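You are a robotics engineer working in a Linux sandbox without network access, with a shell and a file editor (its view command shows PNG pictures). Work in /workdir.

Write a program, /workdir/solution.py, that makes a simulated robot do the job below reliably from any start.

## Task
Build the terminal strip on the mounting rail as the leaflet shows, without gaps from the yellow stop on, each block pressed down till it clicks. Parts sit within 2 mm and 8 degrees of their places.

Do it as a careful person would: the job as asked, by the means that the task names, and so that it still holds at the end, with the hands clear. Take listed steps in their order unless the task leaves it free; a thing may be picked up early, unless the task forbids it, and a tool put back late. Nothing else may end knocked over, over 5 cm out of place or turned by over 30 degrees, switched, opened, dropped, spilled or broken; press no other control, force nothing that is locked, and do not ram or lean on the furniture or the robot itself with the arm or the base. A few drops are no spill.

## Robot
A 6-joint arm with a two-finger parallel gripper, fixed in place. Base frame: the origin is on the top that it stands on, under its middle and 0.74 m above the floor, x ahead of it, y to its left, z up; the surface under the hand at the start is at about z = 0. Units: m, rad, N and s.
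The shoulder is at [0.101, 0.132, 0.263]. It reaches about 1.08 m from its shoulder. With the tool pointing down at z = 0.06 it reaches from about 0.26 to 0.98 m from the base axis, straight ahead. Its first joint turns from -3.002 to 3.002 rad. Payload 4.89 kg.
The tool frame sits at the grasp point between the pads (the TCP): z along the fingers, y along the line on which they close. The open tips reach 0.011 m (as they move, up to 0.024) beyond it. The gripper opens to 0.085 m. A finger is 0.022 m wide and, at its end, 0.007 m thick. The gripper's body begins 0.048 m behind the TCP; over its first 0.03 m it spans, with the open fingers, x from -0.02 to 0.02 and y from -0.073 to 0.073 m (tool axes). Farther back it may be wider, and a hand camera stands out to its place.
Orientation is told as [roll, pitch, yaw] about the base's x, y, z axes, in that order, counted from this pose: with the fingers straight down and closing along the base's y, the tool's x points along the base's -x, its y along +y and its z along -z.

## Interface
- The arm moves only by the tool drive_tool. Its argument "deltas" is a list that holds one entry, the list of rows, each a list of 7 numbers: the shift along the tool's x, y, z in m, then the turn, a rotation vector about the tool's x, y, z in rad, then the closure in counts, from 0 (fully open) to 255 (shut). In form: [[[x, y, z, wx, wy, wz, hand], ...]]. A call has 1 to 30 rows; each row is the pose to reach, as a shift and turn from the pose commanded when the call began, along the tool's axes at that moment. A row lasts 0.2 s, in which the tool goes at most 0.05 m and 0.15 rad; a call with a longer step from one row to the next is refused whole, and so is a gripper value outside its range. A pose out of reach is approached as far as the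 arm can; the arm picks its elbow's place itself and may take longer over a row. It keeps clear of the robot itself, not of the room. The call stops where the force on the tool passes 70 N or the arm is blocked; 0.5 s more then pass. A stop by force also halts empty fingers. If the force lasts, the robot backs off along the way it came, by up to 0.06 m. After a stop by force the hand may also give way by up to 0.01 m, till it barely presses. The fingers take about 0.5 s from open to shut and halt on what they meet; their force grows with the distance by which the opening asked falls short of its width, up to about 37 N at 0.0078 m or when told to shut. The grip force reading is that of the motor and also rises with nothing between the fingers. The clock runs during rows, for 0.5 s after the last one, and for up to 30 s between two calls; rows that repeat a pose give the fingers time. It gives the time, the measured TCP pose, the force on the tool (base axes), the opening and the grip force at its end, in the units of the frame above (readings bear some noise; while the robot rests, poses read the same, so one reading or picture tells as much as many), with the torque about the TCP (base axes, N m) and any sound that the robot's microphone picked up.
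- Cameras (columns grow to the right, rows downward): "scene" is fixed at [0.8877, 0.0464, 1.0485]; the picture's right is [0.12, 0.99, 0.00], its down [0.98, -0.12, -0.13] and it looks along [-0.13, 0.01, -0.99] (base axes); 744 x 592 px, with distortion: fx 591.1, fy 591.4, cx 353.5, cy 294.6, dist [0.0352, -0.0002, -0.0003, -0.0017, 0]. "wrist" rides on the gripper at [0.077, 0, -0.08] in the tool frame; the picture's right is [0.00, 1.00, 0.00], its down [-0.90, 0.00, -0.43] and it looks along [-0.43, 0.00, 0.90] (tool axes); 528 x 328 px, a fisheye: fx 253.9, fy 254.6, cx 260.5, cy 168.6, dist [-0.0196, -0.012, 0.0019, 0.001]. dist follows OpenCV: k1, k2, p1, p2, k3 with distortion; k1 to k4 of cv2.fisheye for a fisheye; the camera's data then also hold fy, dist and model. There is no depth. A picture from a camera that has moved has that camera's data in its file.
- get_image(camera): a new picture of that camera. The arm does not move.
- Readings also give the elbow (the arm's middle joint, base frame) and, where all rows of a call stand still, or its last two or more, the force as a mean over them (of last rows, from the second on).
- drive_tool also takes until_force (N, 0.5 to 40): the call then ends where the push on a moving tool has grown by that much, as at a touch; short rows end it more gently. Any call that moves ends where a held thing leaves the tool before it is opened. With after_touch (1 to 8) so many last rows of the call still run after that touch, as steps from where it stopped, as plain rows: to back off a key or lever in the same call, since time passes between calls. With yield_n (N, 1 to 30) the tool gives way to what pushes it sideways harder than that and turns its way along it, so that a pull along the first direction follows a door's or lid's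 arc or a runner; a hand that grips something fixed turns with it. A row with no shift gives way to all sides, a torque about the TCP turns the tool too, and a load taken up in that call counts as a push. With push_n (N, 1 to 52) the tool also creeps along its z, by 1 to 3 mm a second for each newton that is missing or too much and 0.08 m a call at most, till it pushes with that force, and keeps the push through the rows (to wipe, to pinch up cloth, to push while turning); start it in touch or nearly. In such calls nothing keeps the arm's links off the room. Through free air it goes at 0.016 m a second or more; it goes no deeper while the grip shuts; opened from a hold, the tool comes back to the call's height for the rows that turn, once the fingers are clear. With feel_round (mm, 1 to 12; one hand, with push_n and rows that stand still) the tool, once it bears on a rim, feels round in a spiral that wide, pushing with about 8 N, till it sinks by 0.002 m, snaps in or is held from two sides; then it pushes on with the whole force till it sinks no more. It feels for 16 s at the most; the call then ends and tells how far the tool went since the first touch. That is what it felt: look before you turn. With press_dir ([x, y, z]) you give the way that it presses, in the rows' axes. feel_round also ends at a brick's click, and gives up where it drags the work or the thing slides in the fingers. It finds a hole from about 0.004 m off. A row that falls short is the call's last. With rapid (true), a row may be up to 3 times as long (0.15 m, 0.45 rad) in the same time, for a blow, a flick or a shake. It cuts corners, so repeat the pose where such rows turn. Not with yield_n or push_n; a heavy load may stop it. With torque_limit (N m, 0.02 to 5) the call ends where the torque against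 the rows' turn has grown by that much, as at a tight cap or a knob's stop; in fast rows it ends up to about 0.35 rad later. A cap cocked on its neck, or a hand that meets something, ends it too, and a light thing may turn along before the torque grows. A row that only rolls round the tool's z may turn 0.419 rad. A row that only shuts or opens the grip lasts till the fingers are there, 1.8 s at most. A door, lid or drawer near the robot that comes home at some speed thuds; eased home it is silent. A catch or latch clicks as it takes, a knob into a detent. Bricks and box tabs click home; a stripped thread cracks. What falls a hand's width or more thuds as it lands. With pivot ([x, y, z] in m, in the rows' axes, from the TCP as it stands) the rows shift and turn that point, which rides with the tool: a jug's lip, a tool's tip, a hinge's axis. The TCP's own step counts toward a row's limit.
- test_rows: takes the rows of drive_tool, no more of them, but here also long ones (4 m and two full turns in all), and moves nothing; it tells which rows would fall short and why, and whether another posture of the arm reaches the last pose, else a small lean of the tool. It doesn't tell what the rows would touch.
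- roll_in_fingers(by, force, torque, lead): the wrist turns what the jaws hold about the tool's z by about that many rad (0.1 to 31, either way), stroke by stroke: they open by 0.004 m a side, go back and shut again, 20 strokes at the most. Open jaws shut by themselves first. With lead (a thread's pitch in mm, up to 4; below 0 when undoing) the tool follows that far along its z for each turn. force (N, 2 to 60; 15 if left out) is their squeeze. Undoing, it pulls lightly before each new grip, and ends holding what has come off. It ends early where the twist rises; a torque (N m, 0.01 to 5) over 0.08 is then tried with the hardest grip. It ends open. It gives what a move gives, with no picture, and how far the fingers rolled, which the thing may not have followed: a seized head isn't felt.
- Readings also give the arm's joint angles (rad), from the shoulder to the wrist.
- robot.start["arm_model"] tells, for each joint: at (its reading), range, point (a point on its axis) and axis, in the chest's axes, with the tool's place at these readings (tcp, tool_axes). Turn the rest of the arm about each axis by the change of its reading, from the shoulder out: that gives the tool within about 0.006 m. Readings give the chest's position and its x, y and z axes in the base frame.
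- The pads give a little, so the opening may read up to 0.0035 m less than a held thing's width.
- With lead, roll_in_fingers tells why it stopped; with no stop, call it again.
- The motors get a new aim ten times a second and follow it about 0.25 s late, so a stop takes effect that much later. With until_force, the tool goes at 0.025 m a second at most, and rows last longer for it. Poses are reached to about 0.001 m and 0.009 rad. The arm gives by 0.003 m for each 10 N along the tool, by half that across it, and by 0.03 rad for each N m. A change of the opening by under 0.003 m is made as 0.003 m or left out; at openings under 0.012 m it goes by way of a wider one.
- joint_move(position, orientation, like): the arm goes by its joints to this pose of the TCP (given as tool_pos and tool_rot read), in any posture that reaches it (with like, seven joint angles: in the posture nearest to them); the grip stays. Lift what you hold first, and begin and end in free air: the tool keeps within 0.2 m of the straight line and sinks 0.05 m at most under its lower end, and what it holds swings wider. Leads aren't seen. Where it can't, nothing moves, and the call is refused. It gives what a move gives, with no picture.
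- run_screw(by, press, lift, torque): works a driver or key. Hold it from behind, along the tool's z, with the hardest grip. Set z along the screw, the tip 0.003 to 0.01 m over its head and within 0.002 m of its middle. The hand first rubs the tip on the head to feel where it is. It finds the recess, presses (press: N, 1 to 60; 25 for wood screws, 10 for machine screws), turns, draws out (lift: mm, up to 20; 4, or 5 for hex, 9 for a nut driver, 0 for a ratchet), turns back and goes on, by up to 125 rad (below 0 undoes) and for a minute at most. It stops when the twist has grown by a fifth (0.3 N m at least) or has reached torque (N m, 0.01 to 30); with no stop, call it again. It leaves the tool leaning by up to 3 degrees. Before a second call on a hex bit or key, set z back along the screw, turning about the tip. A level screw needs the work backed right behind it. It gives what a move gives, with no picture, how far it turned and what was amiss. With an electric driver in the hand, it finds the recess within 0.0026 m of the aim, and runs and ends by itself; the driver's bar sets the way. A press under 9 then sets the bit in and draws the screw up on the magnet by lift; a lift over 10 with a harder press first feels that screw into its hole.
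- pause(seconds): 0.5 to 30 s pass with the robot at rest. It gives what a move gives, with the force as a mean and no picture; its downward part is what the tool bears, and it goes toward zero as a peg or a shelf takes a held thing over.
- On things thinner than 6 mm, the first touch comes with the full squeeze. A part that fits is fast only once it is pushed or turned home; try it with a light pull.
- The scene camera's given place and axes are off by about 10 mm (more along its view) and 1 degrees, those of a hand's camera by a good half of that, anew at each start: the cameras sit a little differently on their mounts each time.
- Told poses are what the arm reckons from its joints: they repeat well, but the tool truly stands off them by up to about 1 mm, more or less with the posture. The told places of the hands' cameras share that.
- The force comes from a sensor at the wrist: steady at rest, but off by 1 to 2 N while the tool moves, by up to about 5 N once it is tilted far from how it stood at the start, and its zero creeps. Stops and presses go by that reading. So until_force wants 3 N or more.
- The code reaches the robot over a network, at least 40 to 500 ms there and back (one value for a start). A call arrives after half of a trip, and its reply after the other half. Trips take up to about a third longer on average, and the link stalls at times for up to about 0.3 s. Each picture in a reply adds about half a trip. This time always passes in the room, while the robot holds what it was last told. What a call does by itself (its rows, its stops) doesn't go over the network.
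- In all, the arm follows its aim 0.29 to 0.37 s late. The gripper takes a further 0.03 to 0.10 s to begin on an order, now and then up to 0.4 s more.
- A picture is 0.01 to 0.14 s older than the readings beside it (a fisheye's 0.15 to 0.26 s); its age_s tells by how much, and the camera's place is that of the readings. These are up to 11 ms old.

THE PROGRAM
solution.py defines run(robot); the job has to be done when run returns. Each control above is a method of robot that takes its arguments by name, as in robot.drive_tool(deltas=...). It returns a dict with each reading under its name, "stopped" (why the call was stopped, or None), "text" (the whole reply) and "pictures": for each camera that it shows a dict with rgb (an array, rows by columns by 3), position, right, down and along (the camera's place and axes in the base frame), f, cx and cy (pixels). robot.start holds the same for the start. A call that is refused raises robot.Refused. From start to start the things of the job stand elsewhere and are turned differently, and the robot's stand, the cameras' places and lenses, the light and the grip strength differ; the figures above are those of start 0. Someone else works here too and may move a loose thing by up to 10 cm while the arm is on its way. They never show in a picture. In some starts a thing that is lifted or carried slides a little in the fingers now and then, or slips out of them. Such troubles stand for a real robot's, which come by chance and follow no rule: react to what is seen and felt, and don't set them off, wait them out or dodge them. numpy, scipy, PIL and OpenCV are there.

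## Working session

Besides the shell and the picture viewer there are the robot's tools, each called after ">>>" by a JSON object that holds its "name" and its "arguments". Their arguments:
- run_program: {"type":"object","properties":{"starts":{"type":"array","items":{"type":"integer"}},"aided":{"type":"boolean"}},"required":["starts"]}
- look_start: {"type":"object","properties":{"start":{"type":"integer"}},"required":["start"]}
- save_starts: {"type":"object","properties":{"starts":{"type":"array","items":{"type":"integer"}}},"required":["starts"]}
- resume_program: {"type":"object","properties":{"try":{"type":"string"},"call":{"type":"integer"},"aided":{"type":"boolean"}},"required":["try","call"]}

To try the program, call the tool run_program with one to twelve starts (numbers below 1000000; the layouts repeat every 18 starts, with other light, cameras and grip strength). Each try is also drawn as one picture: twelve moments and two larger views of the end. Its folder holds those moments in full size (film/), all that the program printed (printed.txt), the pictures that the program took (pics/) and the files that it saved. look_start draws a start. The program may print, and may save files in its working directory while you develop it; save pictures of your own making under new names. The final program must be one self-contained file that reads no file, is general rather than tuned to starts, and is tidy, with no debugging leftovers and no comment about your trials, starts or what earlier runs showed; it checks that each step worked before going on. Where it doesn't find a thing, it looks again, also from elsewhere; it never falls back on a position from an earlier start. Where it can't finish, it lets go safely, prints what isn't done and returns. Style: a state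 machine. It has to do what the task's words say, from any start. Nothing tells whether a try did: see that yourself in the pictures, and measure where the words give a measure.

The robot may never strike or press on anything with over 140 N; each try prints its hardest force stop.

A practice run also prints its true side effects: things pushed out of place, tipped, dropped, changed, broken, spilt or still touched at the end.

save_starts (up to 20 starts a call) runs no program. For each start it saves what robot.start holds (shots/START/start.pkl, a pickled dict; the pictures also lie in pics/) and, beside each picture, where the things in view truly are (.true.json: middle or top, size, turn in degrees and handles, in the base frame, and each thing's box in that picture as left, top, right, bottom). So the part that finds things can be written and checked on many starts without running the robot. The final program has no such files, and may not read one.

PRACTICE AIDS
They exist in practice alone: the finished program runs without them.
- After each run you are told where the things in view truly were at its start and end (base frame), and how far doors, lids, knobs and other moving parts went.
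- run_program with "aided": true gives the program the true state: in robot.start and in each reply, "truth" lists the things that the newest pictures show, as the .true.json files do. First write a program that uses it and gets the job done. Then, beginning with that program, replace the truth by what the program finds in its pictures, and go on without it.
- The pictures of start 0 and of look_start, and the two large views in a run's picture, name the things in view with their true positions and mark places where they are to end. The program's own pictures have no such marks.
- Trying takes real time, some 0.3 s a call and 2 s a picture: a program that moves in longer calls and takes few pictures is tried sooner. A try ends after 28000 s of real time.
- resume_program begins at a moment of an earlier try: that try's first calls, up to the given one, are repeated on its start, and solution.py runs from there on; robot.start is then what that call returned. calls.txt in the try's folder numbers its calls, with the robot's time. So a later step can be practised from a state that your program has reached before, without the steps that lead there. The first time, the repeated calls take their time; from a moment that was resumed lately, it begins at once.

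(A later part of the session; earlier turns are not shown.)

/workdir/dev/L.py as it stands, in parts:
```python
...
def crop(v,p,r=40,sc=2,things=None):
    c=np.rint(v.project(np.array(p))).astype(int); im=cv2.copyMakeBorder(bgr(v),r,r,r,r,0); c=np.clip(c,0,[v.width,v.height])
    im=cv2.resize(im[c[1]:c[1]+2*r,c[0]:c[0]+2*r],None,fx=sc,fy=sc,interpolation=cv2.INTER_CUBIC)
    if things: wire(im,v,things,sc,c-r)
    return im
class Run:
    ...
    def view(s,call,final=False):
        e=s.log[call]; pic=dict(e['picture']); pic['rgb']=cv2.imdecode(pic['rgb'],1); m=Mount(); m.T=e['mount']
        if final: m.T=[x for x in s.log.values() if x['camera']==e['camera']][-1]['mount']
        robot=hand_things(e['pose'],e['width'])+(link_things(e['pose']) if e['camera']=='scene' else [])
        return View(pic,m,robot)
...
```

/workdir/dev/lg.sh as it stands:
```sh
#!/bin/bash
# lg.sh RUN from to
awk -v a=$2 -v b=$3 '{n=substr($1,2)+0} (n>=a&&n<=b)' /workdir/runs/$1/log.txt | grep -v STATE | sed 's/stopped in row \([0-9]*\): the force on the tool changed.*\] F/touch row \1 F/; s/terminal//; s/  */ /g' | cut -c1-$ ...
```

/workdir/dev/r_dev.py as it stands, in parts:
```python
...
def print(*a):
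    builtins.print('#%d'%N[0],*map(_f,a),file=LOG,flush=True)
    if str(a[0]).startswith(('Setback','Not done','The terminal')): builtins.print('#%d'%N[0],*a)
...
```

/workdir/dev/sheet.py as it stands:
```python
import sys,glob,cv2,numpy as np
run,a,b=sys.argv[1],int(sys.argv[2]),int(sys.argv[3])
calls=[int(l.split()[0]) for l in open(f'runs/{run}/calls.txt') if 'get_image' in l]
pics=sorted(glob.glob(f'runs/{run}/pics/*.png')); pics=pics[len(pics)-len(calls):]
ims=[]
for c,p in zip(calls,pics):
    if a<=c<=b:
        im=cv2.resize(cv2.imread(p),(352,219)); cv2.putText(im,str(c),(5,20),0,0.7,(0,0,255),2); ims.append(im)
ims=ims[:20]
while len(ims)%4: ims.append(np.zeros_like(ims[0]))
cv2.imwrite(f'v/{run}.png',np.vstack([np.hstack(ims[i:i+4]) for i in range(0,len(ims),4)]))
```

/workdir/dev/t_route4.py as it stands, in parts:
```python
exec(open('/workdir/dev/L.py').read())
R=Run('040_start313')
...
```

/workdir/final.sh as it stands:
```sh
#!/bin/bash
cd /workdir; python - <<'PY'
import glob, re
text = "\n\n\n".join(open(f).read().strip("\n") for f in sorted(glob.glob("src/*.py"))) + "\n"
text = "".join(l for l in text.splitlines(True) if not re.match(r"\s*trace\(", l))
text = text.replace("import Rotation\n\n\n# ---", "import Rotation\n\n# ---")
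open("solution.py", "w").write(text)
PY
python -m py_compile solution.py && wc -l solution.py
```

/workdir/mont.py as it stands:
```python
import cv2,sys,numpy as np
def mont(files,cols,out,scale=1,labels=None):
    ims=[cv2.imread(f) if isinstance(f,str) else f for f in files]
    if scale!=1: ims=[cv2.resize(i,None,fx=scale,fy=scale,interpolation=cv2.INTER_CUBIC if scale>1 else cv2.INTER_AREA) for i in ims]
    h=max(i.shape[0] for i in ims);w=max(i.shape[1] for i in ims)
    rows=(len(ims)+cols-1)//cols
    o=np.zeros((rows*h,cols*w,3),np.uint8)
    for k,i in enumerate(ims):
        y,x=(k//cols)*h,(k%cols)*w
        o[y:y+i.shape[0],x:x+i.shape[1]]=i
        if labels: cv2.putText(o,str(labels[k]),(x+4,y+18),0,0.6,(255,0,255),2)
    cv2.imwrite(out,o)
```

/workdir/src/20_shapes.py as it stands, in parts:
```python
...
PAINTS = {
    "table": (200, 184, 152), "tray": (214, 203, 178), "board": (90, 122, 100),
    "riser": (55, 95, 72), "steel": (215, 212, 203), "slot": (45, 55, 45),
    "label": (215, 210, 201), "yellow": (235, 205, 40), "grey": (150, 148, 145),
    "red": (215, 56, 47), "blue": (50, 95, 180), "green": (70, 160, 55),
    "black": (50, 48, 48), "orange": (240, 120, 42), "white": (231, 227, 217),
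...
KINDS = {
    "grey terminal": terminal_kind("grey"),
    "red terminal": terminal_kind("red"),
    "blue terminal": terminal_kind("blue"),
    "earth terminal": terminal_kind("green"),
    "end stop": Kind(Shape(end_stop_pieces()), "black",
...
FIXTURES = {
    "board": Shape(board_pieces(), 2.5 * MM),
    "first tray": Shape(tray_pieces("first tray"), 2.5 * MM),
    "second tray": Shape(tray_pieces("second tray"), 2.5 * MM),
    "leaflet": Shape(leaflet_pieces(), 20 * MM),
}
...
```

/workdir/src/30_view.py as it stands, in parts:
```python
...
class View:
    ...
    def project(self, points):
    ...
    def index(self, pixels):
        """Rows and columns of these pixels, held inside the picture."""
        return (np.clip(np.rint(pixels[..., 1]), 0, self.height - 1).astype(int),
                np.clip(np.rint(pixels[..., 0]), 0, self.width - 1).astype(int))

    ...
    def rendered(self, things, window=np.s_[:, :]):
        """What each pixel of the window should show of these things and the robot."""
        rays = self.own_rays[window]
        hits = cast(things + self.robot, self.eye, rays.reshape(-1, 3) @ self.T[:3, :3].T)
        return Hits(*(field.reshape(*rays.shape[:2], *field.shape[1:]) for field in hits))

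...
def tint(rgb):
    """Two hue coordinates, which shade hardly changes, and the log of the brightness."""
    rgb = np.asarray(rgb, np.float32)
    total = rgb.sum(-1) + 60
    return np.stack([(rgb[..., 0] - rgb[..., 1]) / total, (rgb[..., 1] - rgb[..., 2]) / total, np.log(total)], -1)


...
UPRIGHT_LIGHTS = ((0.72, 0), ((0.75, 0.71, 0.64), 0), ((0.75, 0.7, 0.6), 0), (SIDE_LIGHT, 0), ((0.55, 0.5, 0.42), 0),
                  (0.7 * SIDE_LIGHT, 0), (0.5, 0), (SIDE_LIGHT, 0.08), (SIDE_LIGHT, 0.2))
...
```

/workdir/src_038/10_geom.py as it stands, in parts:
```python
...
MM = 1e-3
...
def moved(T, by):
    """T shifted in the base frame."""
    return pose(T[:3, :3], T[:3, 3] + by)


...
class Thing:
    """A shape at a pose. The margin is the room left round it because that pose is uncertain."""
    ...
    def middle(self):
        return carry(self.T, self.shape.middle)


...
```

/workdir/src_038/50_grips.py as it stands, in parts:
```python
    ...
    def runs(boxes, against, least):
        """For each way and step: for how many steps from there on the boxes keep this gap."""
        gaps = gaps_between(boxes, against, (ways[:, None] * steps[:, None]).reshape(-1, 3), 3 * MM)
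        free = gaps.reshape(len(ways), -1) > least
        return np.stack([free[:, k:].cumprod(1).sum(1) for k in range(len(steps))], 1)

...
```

View /workdir/v/043_start413.png

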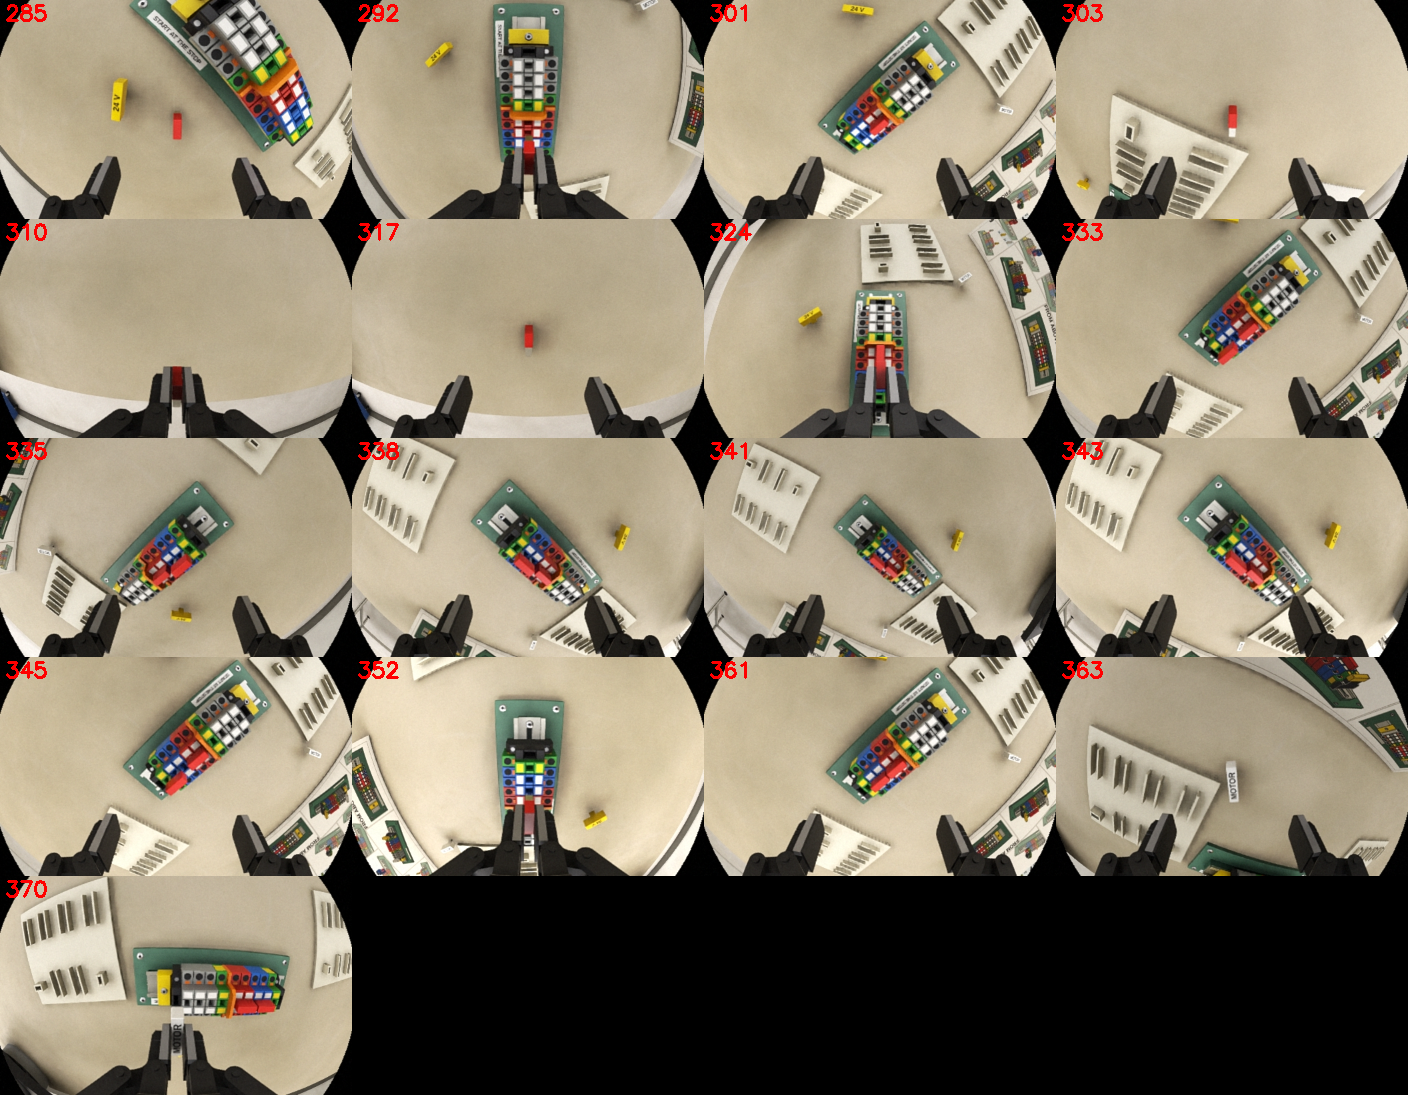

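View /workdir/v/043_start410.png

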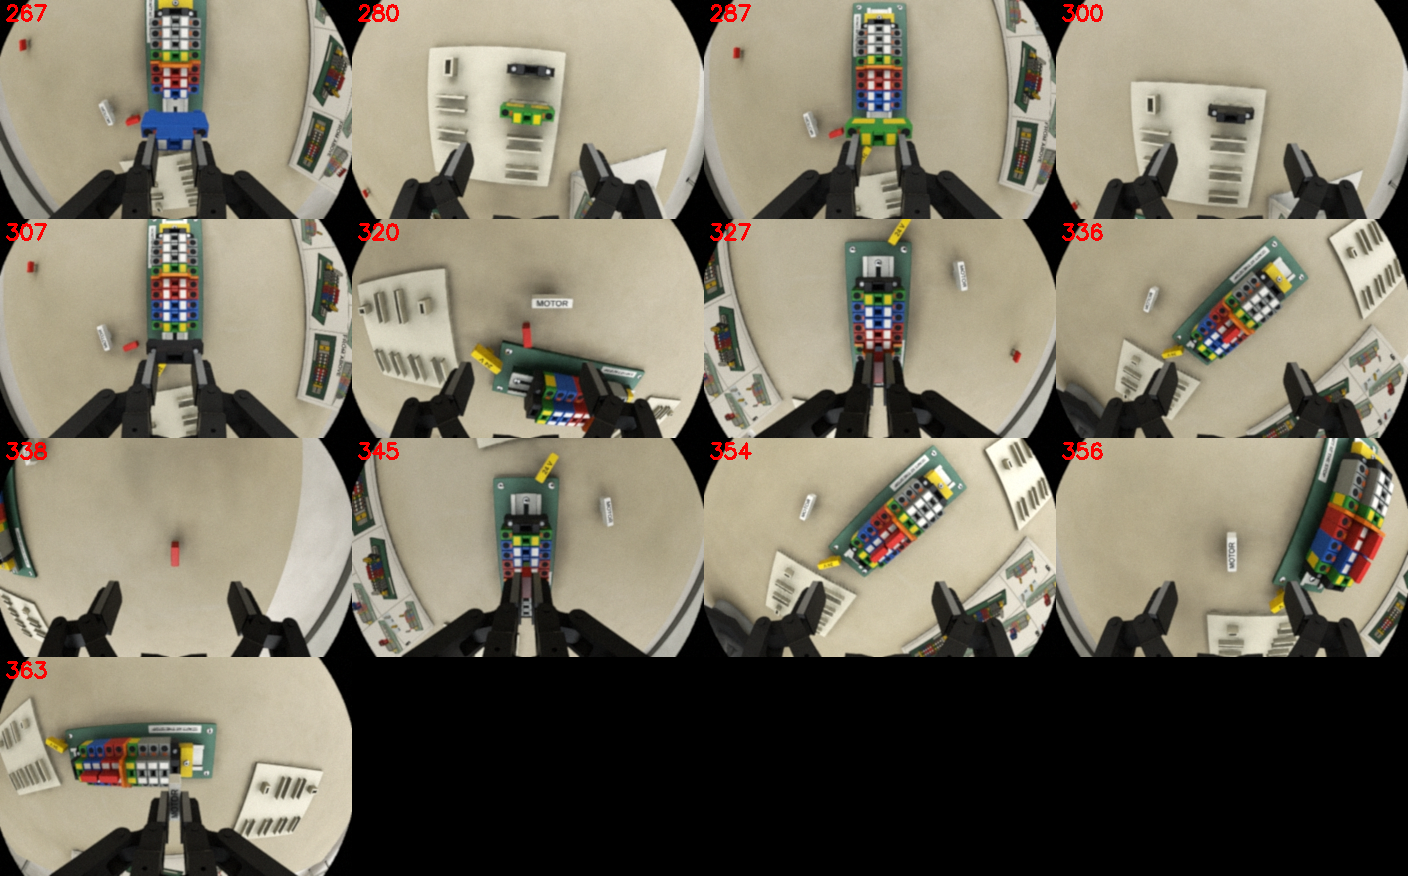

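```bash
cd /workdir && python dev/sheet.py 043_start410 38 100; python dev/sheet.py 043_start416 45 125
```

```text
(no output)
```

View /workdir/v/043_start410.png

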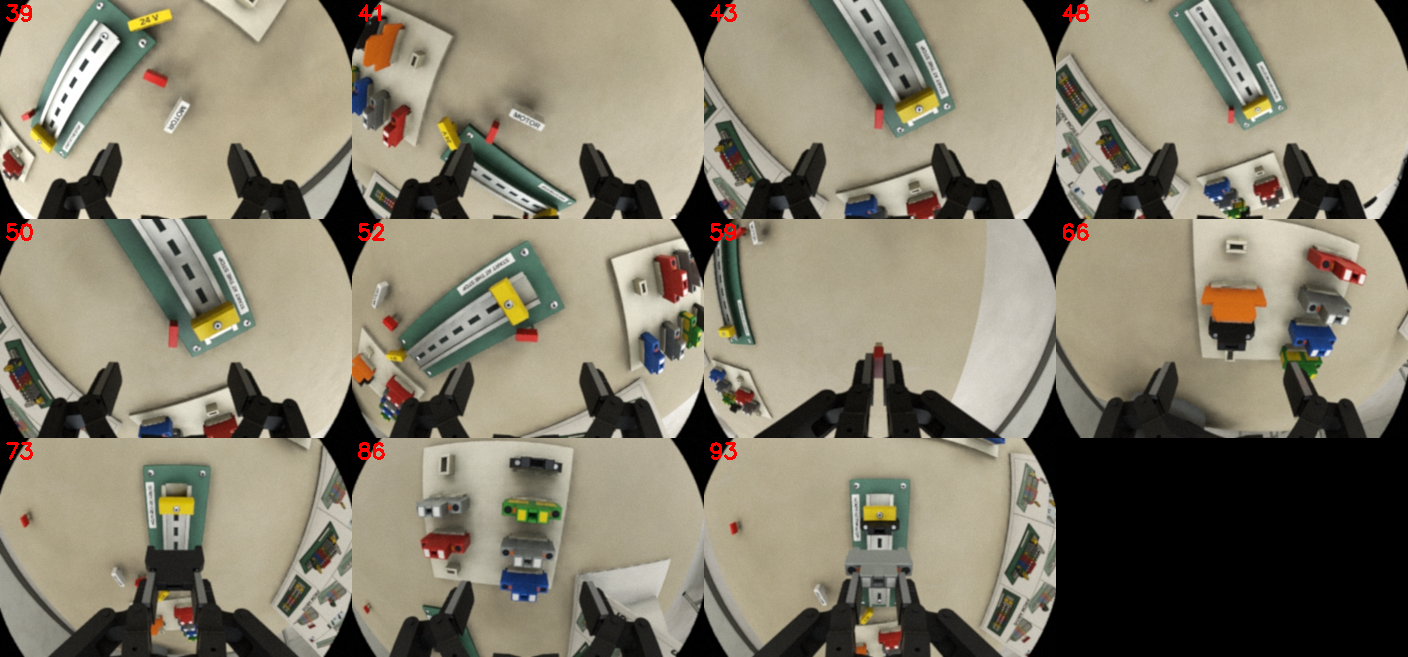

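View /workdir/v/043_start416.png

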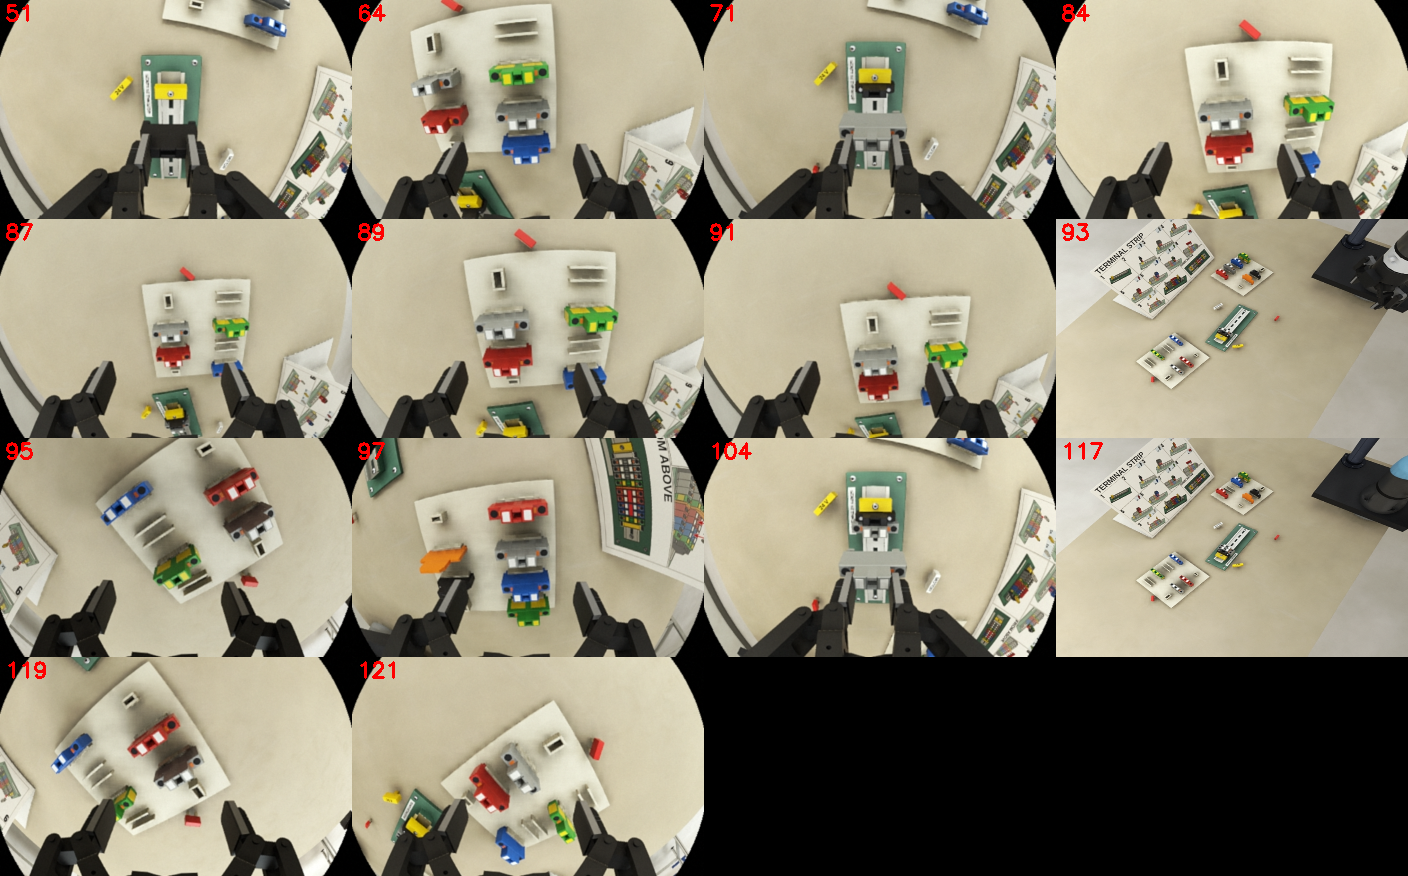

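```bash
cd /workdir && ./build.sh dev/r_dev.py; cat src/37_parts.py; sed -n 100,130p src/30_view.py
```

```text
2232 solution.py
# ---------------------------------------------------- finding the loose parts

SIGHT_LINES = unit(np.array([p for p in itertools.product(np.linspace(-1, 1, 7), repeat=3) if max(map(abs, p)) == 1]))
DEEP_SHADE = 2.5        # the mismatch charged for taking a level face to be as dark as an upright one
Skin = namedtuple("Skin", "points normals areas paints visible")


@functools.lru_cache(maxsize=None)
def skin_of(kind):
    """Patches that cover a part, and from which of the sight lines each can be seen."""
    shape = KINDS[kind].shape
    patches = []
    for k, axis, sign in itertools.product(range(len(shape.pieces)), range(3), (-1, 1)):
        low, high = shape.lows[k], shape.highs[k]
        counts = np.ceil((high - low) / (shape.radius / 7)).astype(int)
        counts[axis] = 1
        cell = (high - low) / counts
        points = low + (np.indices(counts).reshape(3, -1).T + 0.5) * cell
        points[:, axis] = (high if sign > 0 else low)[axis]
        normal, area = sign * np.eye(3)[axis], np.prod(np.delete(cell, axis))
        bare = shape.inside(points)[:, k] & ~shape.inside(points + 2e-5 * normal).any(1) & (area > 2 * MM ** 2)
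        patches += [(point, normal, area, shape.pieces[k].paint) for point in points[bare]]
    points, normals, areas, paints = map(np.array, zip(*patches))
    visible = [shape.cast(eye, unit(points - eye))[0] > np.linalg.norm(points - eye, axis=1) - 0.5 * MM
               for eye in shape.middle + SIGHT_LINES * 0.2]
    return Skin(points - shape.middle, normals, areas, paints, np.array(visible))


class Evidence:
    """How much a view's pixels speak for each paint, and against what the known things would show."""

    def __init__(self, view, known, centre=None, radius=None):
        self.view, self.corner, window = view, np.zeros(2, int), np.s_[:, :]
        if centre is not None:
            middle = np.array(view.index(view.project(centre)))[::-1]
            half = int(radius / view.pixel_size(centre))
            self.corner = np.maximum(middle - half, 0)
            window = np.s_[self.corner[1]:middle[1] + half, self.corner[0]:middle[0] + half]
        self.tints = tint(cv2.GaussianBlur(view.rgb[window], (0, 0), 0.6))
        self.valid, self.maps = view.valid[window], {}
        hits = view.rendered(known, window)
        self.far, self.thing = hits.far, hits.thing
        self.expected = np.full(self.valid.shape, 12.0, np.float32)
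        for colour in PAINTS.values():
            painted = (hits.colour == colour).all(-1)
            there, upright = (cv2.dilate(mask.astype(np.uint8), np.ones((3, 3), np.uint8)) > 0
                              for mask in (painted, painted & (hits.normal[..., 2] < 0.7)))
            unlike = np.minimum(mismatch(self.tints[there], colour, LEVEL_LIGHTS),
                                mismatch(self.tints[there], colour, UPRIGHT_LIGHTS) + DEEP_SHADE * ~upright[there])
            self.expected[there] = np.minimum(self.expected[there], unlike)

    def of(self, paint, level=True):
        """From -1 to 1 for each pixel, for a level or an upright face of this paint."""
        if (paint, level) not in self.maps:
            unlike = mismatch(self.tints, PAINTS[paint], LEVEL_LIGHTS if level else UPRIGHT_LIGHTS)
            self.maps[paint, level] = np.tanh((self.expected - np.minimum(unlike, 12)) / 5) * self.valid
        return self.maps[paint, level]

    def index(self, points):
        pixels = np.rint(self.view.project(points)).astype(int) - self.corner
        height, width = self.valid.shape
        return np.clip(pixels[..., 1], 0, height - 1), np.clip(pixels[..., 0], 0, width - 1)

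    def cover(self, kind, rots, middles, blur):
        """For each pose of the part: the evidence summed over the area that it shows, and that area."""
        skin = skin_of(kind)
        towards = np.einsum("nji,nj->ni", rots, unit(self.view.eye - middles))
        visible = skin.visible[(towards @ SIGHT_LINES.T).argmax(1)]
        weights = np.maximum(towards @ skin.normals.T, 0) * skin.areas * visible
        n, k = np.nonzero(weights)
        points = middles[n] + np.einsum("nij,nj->ni", rots[n], skin.points[k])
        index = self.index(points)
        weights = weights[n, k] * (np.linalg.norm(points - self.view.eye, axis=1) < self.far[index] + 4 * MM)
        values, levelness = np.zeros(len(n)), np.clip(1.4 * (rots[:, 2] @ skin.normals.T)[n, k] - 0.2, 0, 1)
        for paint, level in itertools.product(set(skin.paints), (True, False)):
            field = cv2.GaussianBlur(self.of(paint, level), (0, 0), blur / self.view.pixel_size(middles[0]))
            values += field[index] * (skin.paints == paint)[k] * (levelness if level else 1 - levelness)
        return np.bincount(n, weights * values, len(rots)), np.bincount(n, weights * self.valid[index], len(rots))


class Ground:
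    """The heights of the known things round a point."""

    def __init__(self, known, centre, radius):
        self.size = 2 * int(radius / MM) + 1
        self.corner = centre[:2] - self.size // 2 * MM
        spots = self.corner + np.indices((self.size, self.size)).reshape(2, -1).T * MM
        eye = centre + 30 * UP
        rays = unit(np.c_[spots, np.zeros(len(spots))] - eye)
        hits = cast(known, eye, rays)
        heights = np.where(hits.thing < 0, 0, eye[2] + rays[:, 2] * hits.far).reshape(self.size, self.size)
        self.low, self.high = cv2.erode(heights, np.ones((5, 5))), cv2.dilate(heights, np.ones((5, 5)))

    def index(self, points):
        cells = np.clip(np.rint((points[..., :2] - self.corner) / MM), 0, self.size - 1).astype(int)
        return cells[..., 0], cells[..., 1]

    @staticmethod
    def hull(kind):
        shape = KINDS[kind].shape
        return np.vstack([skin_of(kind).points[::2], shape.corners - shape.middle])

    def lowered(self, kind, rots, middles):
        """The middles at which the part touches the ground in these attitudes."""
        points = middles[:, None] + self.hull(kind) @ rots.transpose(0, 2, 1)
        return middles + np.outer((self.low[self.index(points)] - points[..., 2]).max(1), UP)

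    def bears(self, thing):
        """From 0 to 1, how likely the part is to rest like this. It may lie on something unknown."""
        points = thing.middle + self.hull(thing.kind) @ thing.T[:3, :3].T
        sunk = max(0, (self.low[self.index(points)] - points[:, 2]).max())
        room = points[:, 2] - self.high[self.index(points)]
        afloat = max(0, room.min())
        touching = (points[room < afloat + 1.5 * MM, :2] - thing.middle[:2]) / MM
        overhang = max(0, -cv2.pointPolygonTest(cv2.convexHull(touching.astype(np.float32)), (0, 0), True)) * MM
        on_edge = 0
        if np.ptp(self.high[self.index(points)]) < MM:
            on_edge = math.acos(min(1, (-ConvexHull(points).equations[:, 2]).max()))
        unrest = (afloat / 0.004) ** 2 + (overhang / 0.006) ** 2 + (on_edge / 0.05) ** 2
        return (0.6 + 0.4 / (1 + unrest)) / (1 + (sunk / 0.005) ** 2)


def attitudes(steps):
    """Rotations that point the part's axes, mixed in these steps, upward (half turns about its z aside)."""
    signed = sorted({*steps, *(-s for s in steps)})
    ups = [p for p in itertools.product(steps, signed, signed) if max(map(abs, p)) == 1 and (p[0] > 0 or p[1] >= 0)
           and (len(steps) > 2 or sum(map(abs, p)) == 1)]
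    rights = [Rotation.align_vectors([UP], [unit(np.array(up, float))])[0] for up in ups]
    return np.array([(Rotation.from_rotvec(yaw * UP) * right).as_matrix()
                     for right in rights for yaw in np.radians(np.arange(0, 360, 15))])


RESTING, LEANING = attitudes((0, 1)), attitudes((0, 0.4, 1))
Sighting = namedtuple("Sighting", "thing score fill support")


def best_poses(kind, evidences, rots, middles, freedom, count, ground=None):
    """Climbs from these poses to those that the colours favour most, by random steps within the freedom."""
    random = np.random.default_rng(0)
    for blur, keep, share in ((2.5, 10 * count, 1), (2, 6 * count, 0.7), (1.5, 4 * count, 0.5), (1, 2 * count, 0.35),
                              (1, count, 0.25), (0.7, count, 0.15), (0.7, count, 0)):
        if ground:
            middles = ground.lowered(kind, rots, middles)
        scores = sum(e.cover(kind, rots, middles, blur * MM)[0] for e in evidences)
        across = np.einsum("ni,nj->nij", rots[:, :, 0], rots[:, :, 0]).reshape(-1, 9)
        best = leaders(scores, np.c_[middles / 0.008, rots[:, :, 2] / 0.45, across / 0.6], keep)
        steps = random.normal(size=(240 * count // keep, len(best), 6)) * freedom.spread * share
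        steps[0] = 0
        turns = Rotation.from_rotvec(steps[..., 3:].reshape(-1, 3) @ freedom.axes.T).as_matrix()
        rots = turns @ np.tile(rots[best], (len(steps), 1, 1))
        middles = (middles[best] + steps[..., :3] @ freedom.axes.T).reshape(-1, 3)
    return [pose(rot, middle) @ shift(*-KINDS[kind].shape.middle) for rot, middle in zip(rots, middles[:len(best)])]


def judged(thing, evidences, known, shifts, turns, axes=None, reaches=(3, 2, 1.5)):
    """Fits the part to the edges, and tells how well colours and edges then bear it out."""
    marks = fit([e.view for e in evidences], Freedom([thing], shifts, turns, axes), known, reaches)
    total, area = np.sum([e.cover(thing.kind, thing.T[None, :3, :3], thing.middle[None], 0.5 * MM)
                          for e in evidences], axis=0)[:, 0]
    support = edge_support(marks)
    return Sighting(thing, max(total + 0.15 * area, 0) * support ** 1.5, total / (area + 1e-5), support)


def locate_part(kind, views, known, near, within, guesses=()):
    """The best sighting of a part that lies, stands or leans near this point."""
    shape, paint = KINDS[kind].shape, KINDS[kind].paint
    evidences = [Evidence(view, known, near, within + shape.radius + 0.015) for view in views]
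    ground = Ground(known, near, within + shape.radius + 0.01)
    steps = np.arange(-within, within + MM, 2 * MM)
    grid = np.stack(np.meshgrid(near[0] + steps, near[1] + steps, np.arange(2 * MM, 1.6 * shape.radius, 3 * MM)), -1)
    grid = grid.reshape(-1, 3)
    grid[:, 2] += ground.low[ground.index(grid)]
    blur = 0.3 * shape.radius
    blobs = [cv2.GaussianBlur(np.maximum(e.of(paint), 0), (0, 0), blur / e.view.pixel_size(near))[e.index(grid)]
             for e in evidences]
    spots = grid[leaders(np.prod(np.array(blobs) + 0.02, axis=0), grid[:, :2] / (0.45 * shape.radius), 5)]
    sightings = []

    def attempt(poses, rise, tilt, favour):
        for T in poses:
            seen = judged(Thing(kind, shape, T), evidences, known, (3, 3, rise), (tilt, tilt, 0.15),
                          reaches=(4, 3, 2, 1.5))
            sightings.append(seen._replace(score=seen.score * favour * ground.bears(seen.thing)))
        return max(sightings, key=lambda s: s.score)

    def starts(rots, middles, tilt, ground):
        return best_poses(kind, evidences, np.tile(rots, (len(middles), 1, 1)), np.repeat(middles, len(rots), 0),
                          Freedom([], 4, (tilt, tilt, 0.2)), 4, ground)

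    best = attempt(starts(RESTING, spots, 0.001, ground), 0.1, 0.001, 1.0)
    best = attempt([best.thing.T, *guesses, *starts(LEANING, spots[:1], 0.15, ground)], 0.3, 0.15, 0.8)
    if len(views) > 1:
        afloat = starts(LEANING, spots[:1], 0.15, None) if best.support < 0.6 else []
        best = attempt([best.thing.T, *afloat], 4, 0.15, 0.78)
    return best


def relocate_part(thing, view, known):
    """The best sighting of a part close to where it was, and resting as it did."""
    evidences = [Evidence(view, known, thing.middle, thing.shape.radius + 0.025)]
    freedom = Freedom([], (2, 2, 0.01), (0.001, 0.001, 0.06))
    poses = best_poses(thing.kind, evidences, thing.T[None, :3, :3], thing.middle[None], freedom, 1)
    return max((judged(Thing(thing.kind, thing.shape, T), evidences, known, (3, 3, 0.05), (0.001, 0.001, 0.1))
                for T in [thing.T] + poses), key=lambda s: s.score)


def gainsays(view, thing, known):
    """Whether the view should show the part's edges, and does not."""
    marks = fit([view], Freedom([Thing(thing.kind, thing.shape, thing.T)], (1, 1, 0.1), 0.005), known, (2, 1.5))
    return len(marks[0].weights) > 15 and edge_support(marks) < 0.3


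def locate_held(load, view, tool, known, way):
    """The best sighting of the part in the hand, which may have slid this way (tool axes).

    The wrist camera hardly shows a shift along its line of sight, so only that one way is left free.
    """
    axes = tool[:3, :3] @ np.c_[np.cross((0, 1, 0), way), (0, 1, 0), way]
    evidences = [Evidence(view, known, carry(tool, load.middle), load.shape.radius + 0.03)]
    sightings = []
    for slide in (0, -2, 2, 4, 6, 8, 10, 12.5, 15):
        thing = Thing(load.kind, load.shape, tool @ shift(*slide * MM * way) @ load.T)
        seen = judged(thing, evidences, known, (0.01, 0.01, 1), 1e-4, axes, (2, 1.5))
        sightings.append(seen._replace(score=seen.support + 0.3 * seen.fill - 0.005 * abs(slide)))
    return max(sightings, key=lambda s: s.score)


def hints_of(kind, evidence, known):
    """Points at which a view shows a patch of the part's colour that nothing known explains, with strengths."""
    view, shape = evidence.view, KINDS[kind].shape
    size = 0.22 * shape.radius / view.pixel_size(view.at_height(view.K[:2, 2], 0)[0])
    unread = [k for k, thing in enumerate(known + view.robot) if thing.kind == "leaflet" or thing in view.robot]
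    free = cv2.dilate(np.isin(evidence.thing, unread).astype(np.uint8), np.ones((9, 9), np.uint8)) == 0
    field = np.maximum(np.maximum(*(evidence.of(KINDS[kind].paint, level) for level in (True, False))) - 0.2, 0)
    field = (cv2.GaussianBlur(field * free, (0, 0), size) - 1.3 * cv2.GaussianBlur(field, (0, 0), 5 * size)) * free
    pixels = peaks(field, 4 * size, 6, 0.04)
    if len(pixels) == 0:
        return []
    index = view.index(pixels)
    rays = view.rays(pixels)
    points = view.eye + rays * (np.minimum(evidence.far[index], 2.0) - 0.7 * shape.radius)[:, None]
    return list(zip(field[index], points))
        return np.linalg.norm(point - self.eye) / self.K[0, 0]


def tint(rgb):
    """Two hue coordinates, which shade hardly changes, and the log of the brightness."""
    rgb = np.asarray(rgb, np.float32)
    total = rgb.sum(-1) + 60
    return np.stack([(rgb[..., 0] - rgb[..., 1]) / total, (rgb[..., 1] - rgb[..., 2]) / total, np.log(total)], -1)


# Lights, each a factor on the paint's colour and the share of the table's colour that the face mirrors.
LEVEL_LIGHTS = ((1.0, 0), (0.72, 0))
UPRIGHT_LIGHTS = ((0.72, 0), ((0.75, 0.71, 0.64), 0), ((0.75, 0.7, 0.6), 0), (SIDE_LIGHT, 0), ((0.55, 0.5, 0.42), 0),
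                  (0.7 * SIDE_LIGHT, 0), (0.5, 0), (SIDE_LIGHT, 0.08), (SIDE_LIGHT, 0.2))


def mismatch(tints, colour, lights=LEVEL_LIGHTS + UPRIGHT_LIGHTS):
    """How unlike the colour these tints are under the best of the lights, in squared spreads."""
    best = np.inf
    for light, gloss in lights:
        want = tint(np.array(colour) * light + np.array(PAINTS["table"]) * gloss)
        spread = 0.007 + 0.2 * max(0, np.linalg.norm(want[:2]) - 0.05) + 0.012 * max(0, 6.2 - want[2])
        best = np.minimum(best, (((tints - want) / np.array([spread, spread, 0.2], np.float32)) ** 2).sum(-1))
    return best


def likeness(rgb, paint):
    """From 0 to 1, how much these colours look like the paint."""
    return np.exp(-mismatch(tint(rgb), PAINTS[paint]) / 6)
```

>>> {"name": "run_program", "arguments": {"starts": [416], "aided": true}}

```text
start 416: the program ran to its end; ended at 803 s after 377 calls; force stops 0; side effects: none; picture: runs/044_start416/film.png
truly, at the start (base frame, m): jumper bridge middle [0.848, -0.43, 0.014], turned 35.0 degrees; white group marker middle [0.446, -0.436, 0.015], turned 72.0 degrees; jumper bridge middle [0.381, -0.223, 0.014], turned 178.0 degrees; yellow group marker middle [0.573, -0.271, 0.015], turned -137.0 degrees; end stop middle [0.798, -0.488, 0.03], turned 170.0 degrees; grey terminal middle [0.712, -0.473, 0.033], turned 170.0 degrees; grey terminal middle [0.771, -0.386, 0.033], turned 170.0 degrees; grey terminal middle [0.247, -0.512, 0.033], turned 170.0 degrees; earth terminal middle [0.755, -0.48, 0.033], turned 170.0 degrees; partition plate middle [0.263, -0.418, 0.037], turned 170.0 degrees; red terminal middle [0.728, -0.378, 0.033], turned 170.0 degrees; red terminal middle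 [0.29, -0.52, 0.033], turned 170.0 degrees; blue terminal middle [0.668, -0.465, 0.033], turned 170.0 degrees; blue terminal middle [0.204, -0.505, 0.033], turned 170.0 degrees; earth terminal middle [0.16, -0.497, 0.033], turned 170.0 degrees; end stop middle [0.22, -0.41, 0.03], turned 170.0 degrees
truly, at the end (base frame, m): jumper bridge middle [0.464, -0.34, 0.072], turned 0.0 degrees; white group marker middle [0.558, -0.34, 0.067], turned 0.0 degrees; jumper bridge middle [0.488, -0.34, 0.072], turned -180.0 degrees; yellow group marker middle [0.434, -0.34, 0.067], turned -180.0 degrees; end stop middle [0.558, -0.34, 0.044], turned -180.0 degrees; grey terminal middle [0.547, -0.34, 0.046], turned -180.0 degrees; grey terminal middle [0.523, -0.34, 0.046], turned -180.0 degrees; grey terminal middle [0.535, -0.34, 0.046], turned -180.0 degrees; earth terminal middle [0.51, -0.34, 0.046], turned -179.0 degrees; partition plate middle [0.502, -0.34, 0.051], turned -180.0 degrees; red terminal middle [0.494, -0.34, 0.046], turned 180.0 degrees; red terminal middle [0.482, -0.34, 0.046], turned 180.0 degrees; blue terminal middle [0.47, -0.34, 0.046], turned -180.0 degrees; blue terminal middle [0.457, -0.34, 0.046], turned 179.0 degrees; earth terminal middle [0.445, -0.34, 0.046], turned 180.0 degrees; end stop middle [0.434, -0.34, 0.044], turned -180.0 degrees
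#84 Setback: the grey terminal is not where it was
#377 The terminal strip is built.
```

```bash
cd /workdir && ./final.sh; cmp solution.py dev/final_042.py; dev/lg.sh 044_start416 60 135 170 | grep -v "push\|reply\|sunk"; cat > dev/t_insp.py <<'EOF'
import glob,re,collections,numpy as np
D=collections.defaultdict(list)
for f in sorted(glob.glob('/workdir/runs/0[2-4]*/log.txt')):
    for l in open(f):
        m=re.match(r'#(\d+) inspect (.*?) \[(.*?)\] (.*)',l)
        if m:
            d=np.linalg.norm([float(x) for x in m[3].split()]); v=[float(x) for x in m[4].split()]
            D[m[2]].append((v[-2],v[-1],d,f.split('/')[-2],int(m[1])))
for k,v in D.items():
    good=[x for x in v if x[1]>0.42 and x[2]<4]
    print(k,len(v),'fill pct',np.percentile([x[0] for x in good],[0,1,5,25,50]).round(2),'support',np.percentile([x[1] for x in good],[0,1,5,50]).round(2))
    print('   low',[(x[0],x[1],x[3],x[4]) for x in sorted(good)[:3]])
    print('   rejected',[(x[0],x[1],round(x[2],1)) for x in v if x not in good][:8])
EOF
python dev/t_insp.py
```

```text
2179 solution.py
#64 inspect grey [ 0.619 -0.034 -0.001] 0.000839 0.000364 0.292 0.713
#64 plan grey 28.4 [ 7.1 0. 61.12] 0.000943 0.00164 1.73 [ 0.547 -0.34 0.021] 1
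#67 gripped 28 [-0.14 -0.12 1.46]
#71 INHAND grey [ 0.2 0.1 -0.5] tilt 0 0
#71 held grey [-0. -0.001 -0.112] 0.657 0.565 0.488
#84 inspect grey [ 0.37 -0.28 -0.001] 0.00175 9.1e-05 -0.0298 0.672
#84 Setback: the grey is not where it was
#84 
#87 hint grey 0.124 [ 0.755 -0.403 0.03 ]
#89 glimpse grey [ 0.771 -0.385 0.032] 6.26e-05 -0.038 0.56 []
#89 hint grey 0.0803 [ 0.815 -0.395 0.049]
#91 glimpse grey [ 0.785 -0.382 0.035] 0 -0.378 0.143 []
#93 hint grey 0.193 [ 0.734 -0.475 0.032]
#95 glimpse grey [ 0.725 -0.469 0.075] 0 -0.524 0.163 []
#95 hint grey 0.118 [ 0.655 -0.452 0.032]
#97 glimpse grey [ 0.676 -0.444 0.059] 0 -0.489 0.244 []
#97 hint grey 0.113 [ 0.197 -0.473 0.028]
#99 glimpse grey [ 0.228 -0.49 0.035] 6.09e-06 -0.0691 0.161 []
#101 inspect grey [ 0.457 -0.194 -0.014] 0.00769 0.000513 0.442 0.734
#101 plan grey 28.4 [ 7.1 0. 61.12] 0.00134 0.00164 1.75 [ 0.535 -0.34 0.021] 1
#104 gripped 28 [-0.02 0.17 0.98]
#108 INHAND grey [ 0.3 0. -0.3] tilt 0 0
#108 held grey [-0. -0. -0.105] 0.689 0.548 0.525
#121 hint grey 0.276 [ 0.765 -0.391 0.033]
#123 glimpse grey [ 0.771 -0.385 0.032] 0.000319 0.239 0.715 []
#125 examined grey [ 0.771 -0.385 0.032] [0.001 0. 1. ] 0.000344 0.106 0.65
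#125 plan grey 28.4 [ 7.1 0. 61.12] 0.00111 0.00164 1.74 [ 0.522 -0.34 0.021] 1
#128 gripped 28 [0.22 0.14 1.03]
#132 INHAND grey [ 0.4 0.2 -0.9] tilt 0 0
#132 held grey [-0. -0.001 0.547] 0.682 0.529 0.533
yellow marker 62 fill pct [0.81 0.81 0.9  0.93 0.94] support [0.6  0.66 0.74 0.87]
   low [(0.808, 0.76, '030_start63', 43), (0.818, 0.774, '028_start45', 43), (0.896, 0.767, '028_start36', 590)]
   rejected [(0.146, 0.0662, np.float64(12.2)), (0.375, 0.218, np.float64(15.2))]
end stop 125 fill pct [0.39 0.43 0.54 0.7  0.76] support [0.54 0.58 0.61 0.73]
   low [(0.387, 0.627, '036_start113', 280), (0.43, 0.636, '041_start316', 46), (0.45, 0.628, '029_start59', 265)]
   rejected [(0.69, 0.585, np.float64(11.1)), (0.803, 0.707, np.float64(4.3)), (0.784, 0.687, np.float64(4.6)), (0.76, 0.677, np.float64(4.5)), (0.823, 0.695, np.float64(4.0)), (0.79, 0.683, np.float64(4.8)), (0.795, 0.682, np.float64(5.9)), (0.752, 0.698, np.float64(5.3))]
grey terminal 180 fill pct [-0.03  0.04  0.12  0.36  0.51] support [0.43 0.44 0.51 0.74]
   low [(-0.0298, 0.672, '044_start416', 84), (0.025, 0.713, '030_start67', 118), (0.0401, 0.673, '029_start61', 104)]
   rejected [(0.874, 0.396, np.float64(0.4)), (0.808, 0.329, np.float64(1.8)), (0.944, 0.337, np.float64(0.8)), (0.78, 0.396, np.float64(0.2)), (0.732, 0.368, np.float64(0.8))]
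earth terminal 116 fill pct [0.56 0.61 0.67 0.71 0.72] support [0.65 0.67 0.71 0.8 ]
   low [(0.565, 0.709, '037_start239', 132), (0.602, 0.707, '032_start113', 265), (0.644, 0.829, '025_start15', 169)]
   rejected [(0.811, 0.757, np.float64(11.5))]
partition plate 71 fill pct [0.81 0.84 0.87 0.9  0.92] support [0.59 0.59 0.61 0.79]
   low [(0.814, 0.673, '037_start239', 153), (0.856, 0.592, '030_start67', 158), (0.856, 0.772, '041_start317', 143)]
   rejected [(0.654, 0.346, np.float64(1.7))]
red terminal 114 fill pct [0.64 0.64 0.66 0.74 0.76] support [0.64 0.65 0.66 0.74]
   low [(0.636, 0.846, '030_start71', 163), (0.636, 0.857, '030_start70', 175), (0.641, 0.841, '025_start5', 257)]
   rejected []
blue terminal 124 fill pct [0.61 0.63 0.69 0.73 0.75] support [0.6  0.63 0.66 0.73]
   low [(0.614, 0.708, '028_start36', 401), (0.615, 0.838, '030_start70', 215), (0.661, 0.854, '030_start71', 224)]
   rejected [(0.802, 0.847, np.float64(5.2))]
jumper 136 fill pct [0.27 0.48 0.6  0.78 0.82] support [0.55 0.66 0.72 0.83]
   low [(0.267, 0.799, '029_start55', 365), (0.476, 0.75, '025_start15', 59), (0.485, 0.88, '025_start15', 419)]
   rejected [(0.796, 0.811, np.float64(7.9))]
white marker 51 fill pct [0.24 0.29 0.51 0.77 0.81] support [0.56 0.58 0.61 0.69]
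   low [(0.243, 0.855, '030_start67', 360), (0.336, 0.89, '030_start70', 346), (0.496, 0.564, '022_start7', 455)]
   rejected [(0.468, 0.321, np.float64(7.4))]
```

```bash
cd /workdir && cat > dev/t_grey.py <<'EOF'
exec(open('/workdir/dev/L.py').read())
import re
np.set_printoptions(precision=3)
cases=[]
for f in sorted(glob.glob('/workdir/runs/0[2-4]*/log.txt')):
    for l in open(f):
        m=re.match(r'#(\d+) inspect grey terminal \[(.*?)\] (.*)',l)
        if m and f.split('/')[-2]>'025':
            d=np.array([float(x) for x in m[2].split()]); v=[float(x) for x in m[3].split()]
            cases.append((v[-2],v[-1],f.split('/')[-2],int(m[1]),d))
cases.sort(key=lambda c:c[0]); out=[]; runs={}
for fill,sup,run,call,d in sorted(cases,key=lambda c:c[2]):
    if run not in runs: runs={run:Run(run)}
    R=runs[run]; e=R.log[call]; v=R.view(call)
    things=[Thing(k,FIXTURES[k] if k in FIXTURES else KINDS[k].shape,T) for k,T in e['things']]
    part=min((t for t in things if t.kind=='grey terminal'),key=lambda t:np.linalg.norm(v.project(t.middle)-v.K[:2,2])+1e3*(t.middle[2]>0.04))
    part.T=moved(part.T,d*MM)
    h=v.rendered(things); k=things.index(part); grey=(h.thing==k)&(h.colour==PAINTS['grey']).all(-1)
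    er=lambda m:cv2.erode(m.astype(np.uint8),np.ones((3,3),np.uint8))>0
    lev,up=er(grey&(h.normal[...,2]>0.7)),er(grey&(h.normal[...,2]<0.7))
    out.append(dict(fill=fill,sup=sup,run=run,call=call,lev=v.rgb[lev],up=v.rgb[up],crop=crop(v,part.middle,55,2),view=(e['picture'],e['mount'],e['pose'],e['width']),things=[(t.kind,t.T) for t in things],k=k))
out.sort(key=lambda o:o['fill']); pickle.dump(out,open('dev/grey.pkl','wb'))
print('want level',tint(PAINTS['grey']),'table',tint(PAINTS['table']),'tray',tint(PAINTS['tray']))
for l,g in UPRIGHT_LIGHTS: print('   want',tint(np.array(PAINTS['grey'])*l+np.array(PAINTS['table'])*g))
sel=out[:12]+out[len(out)//2:len(out)//2+3]+out[-15:-12]
for o in sel:
    f=lambda p:(len(p),np.median(tint(p),0)) if len(p) else None
    print(o['fill'],o['run'],o['call'],*f(o['lev']),*(f(o['up']) or ()))
ims=[o['crop'] for o in sel]
cv2.imwrite('v/grey.png',np.vstack([np.hstack(ims[i:i+6]) for i in range(0,18,6)]))
EOF
python dev/t_grey.py
```

```text
want level [0.004 0.006 6.221] table [0.027 0.054 6.39 ] tray [0.017 0.038 6.485]
   want [0.004 0.006 5.937]
   want [0.02  0.033 5.915]
   want [0.025 0.046 5.895]
   want [0.018 0.039 5.726]
   want [0.031 0.047 5.625]
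   want [0.017 0.036 5.45 ]
   want [0.004 0.005 5.64 ]
   want [0.02  0.041 5.857]
   want [0.021 0.044 6.026]
-0.0298 044_start416 84 280 [0.01  0.027 6.202] 1317 [0.011 0.036 6.177]
0.025 030_start67 118 460 [0.008 0.027 6.194] 1543 [0.012 0.037 6.165]
0.0401 029_start61 104 278 [0.012 0.029 6.188] 1417 [0.016 0.041 6.093]
0.0776 025_start5 127 383 [0.009 0.03  6.123] 511 [0.011 0.046 6.102]
0.0798 030_start63 97 355 [0.006 0.027 6.195] 1539 [0.01  0.035 6.178]
0.0798 030_start68 117 420 [0.012 0.025 6.194] 481 [0.015 0.035 6.227]
0.109 028_start39 100 380 [0.01  0.021 6.202] 1520 [0.014 0.031 6.168]
0.11 029_start57 84 489 [0.007 0.021 6.206] 1650 [0.013 0.031 6.184]
0.11 032_start113 119 415 [0.011 0.031 6.153] 568 [0.016 0.044 6.136]
0.118 036_start113 118 419 [0.012 0.03  6.17 ] 556 [0.017 0.044 6.139]
0.139 041_start316 86 394 [0.017 0.032 6.183] 586 [0.022 0.045 6.137]
0.141 028_start45 114 403 [0.01  0.025 6.2  ] 1582 [0.014 0.036 6.083]
0.496 025_start14 77 280 [0.014 0.026 5.933] 1456 [0.017 0.047 5.557]
0.511 029_start60 103 336 [0.008 0.017 6.271] 1446 [0.007 0.023 5.894]
0.511 030_start71 103 360 [0.007 0.029 5.902] 1472 [0.027 0.045 5.293]
0.773 029_start62 63 399 [0.013 0.02  6.011] 1516 [0.013 0.02  5.373]
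0.78 028_start36 137 4298 [0.003 0.023 6.224] 53 [0.092 0.057 5.616]
0.785 028_start50 171 333 [0.008 0.017 6.153] 1695 [0.019 0.041 5.451]
```

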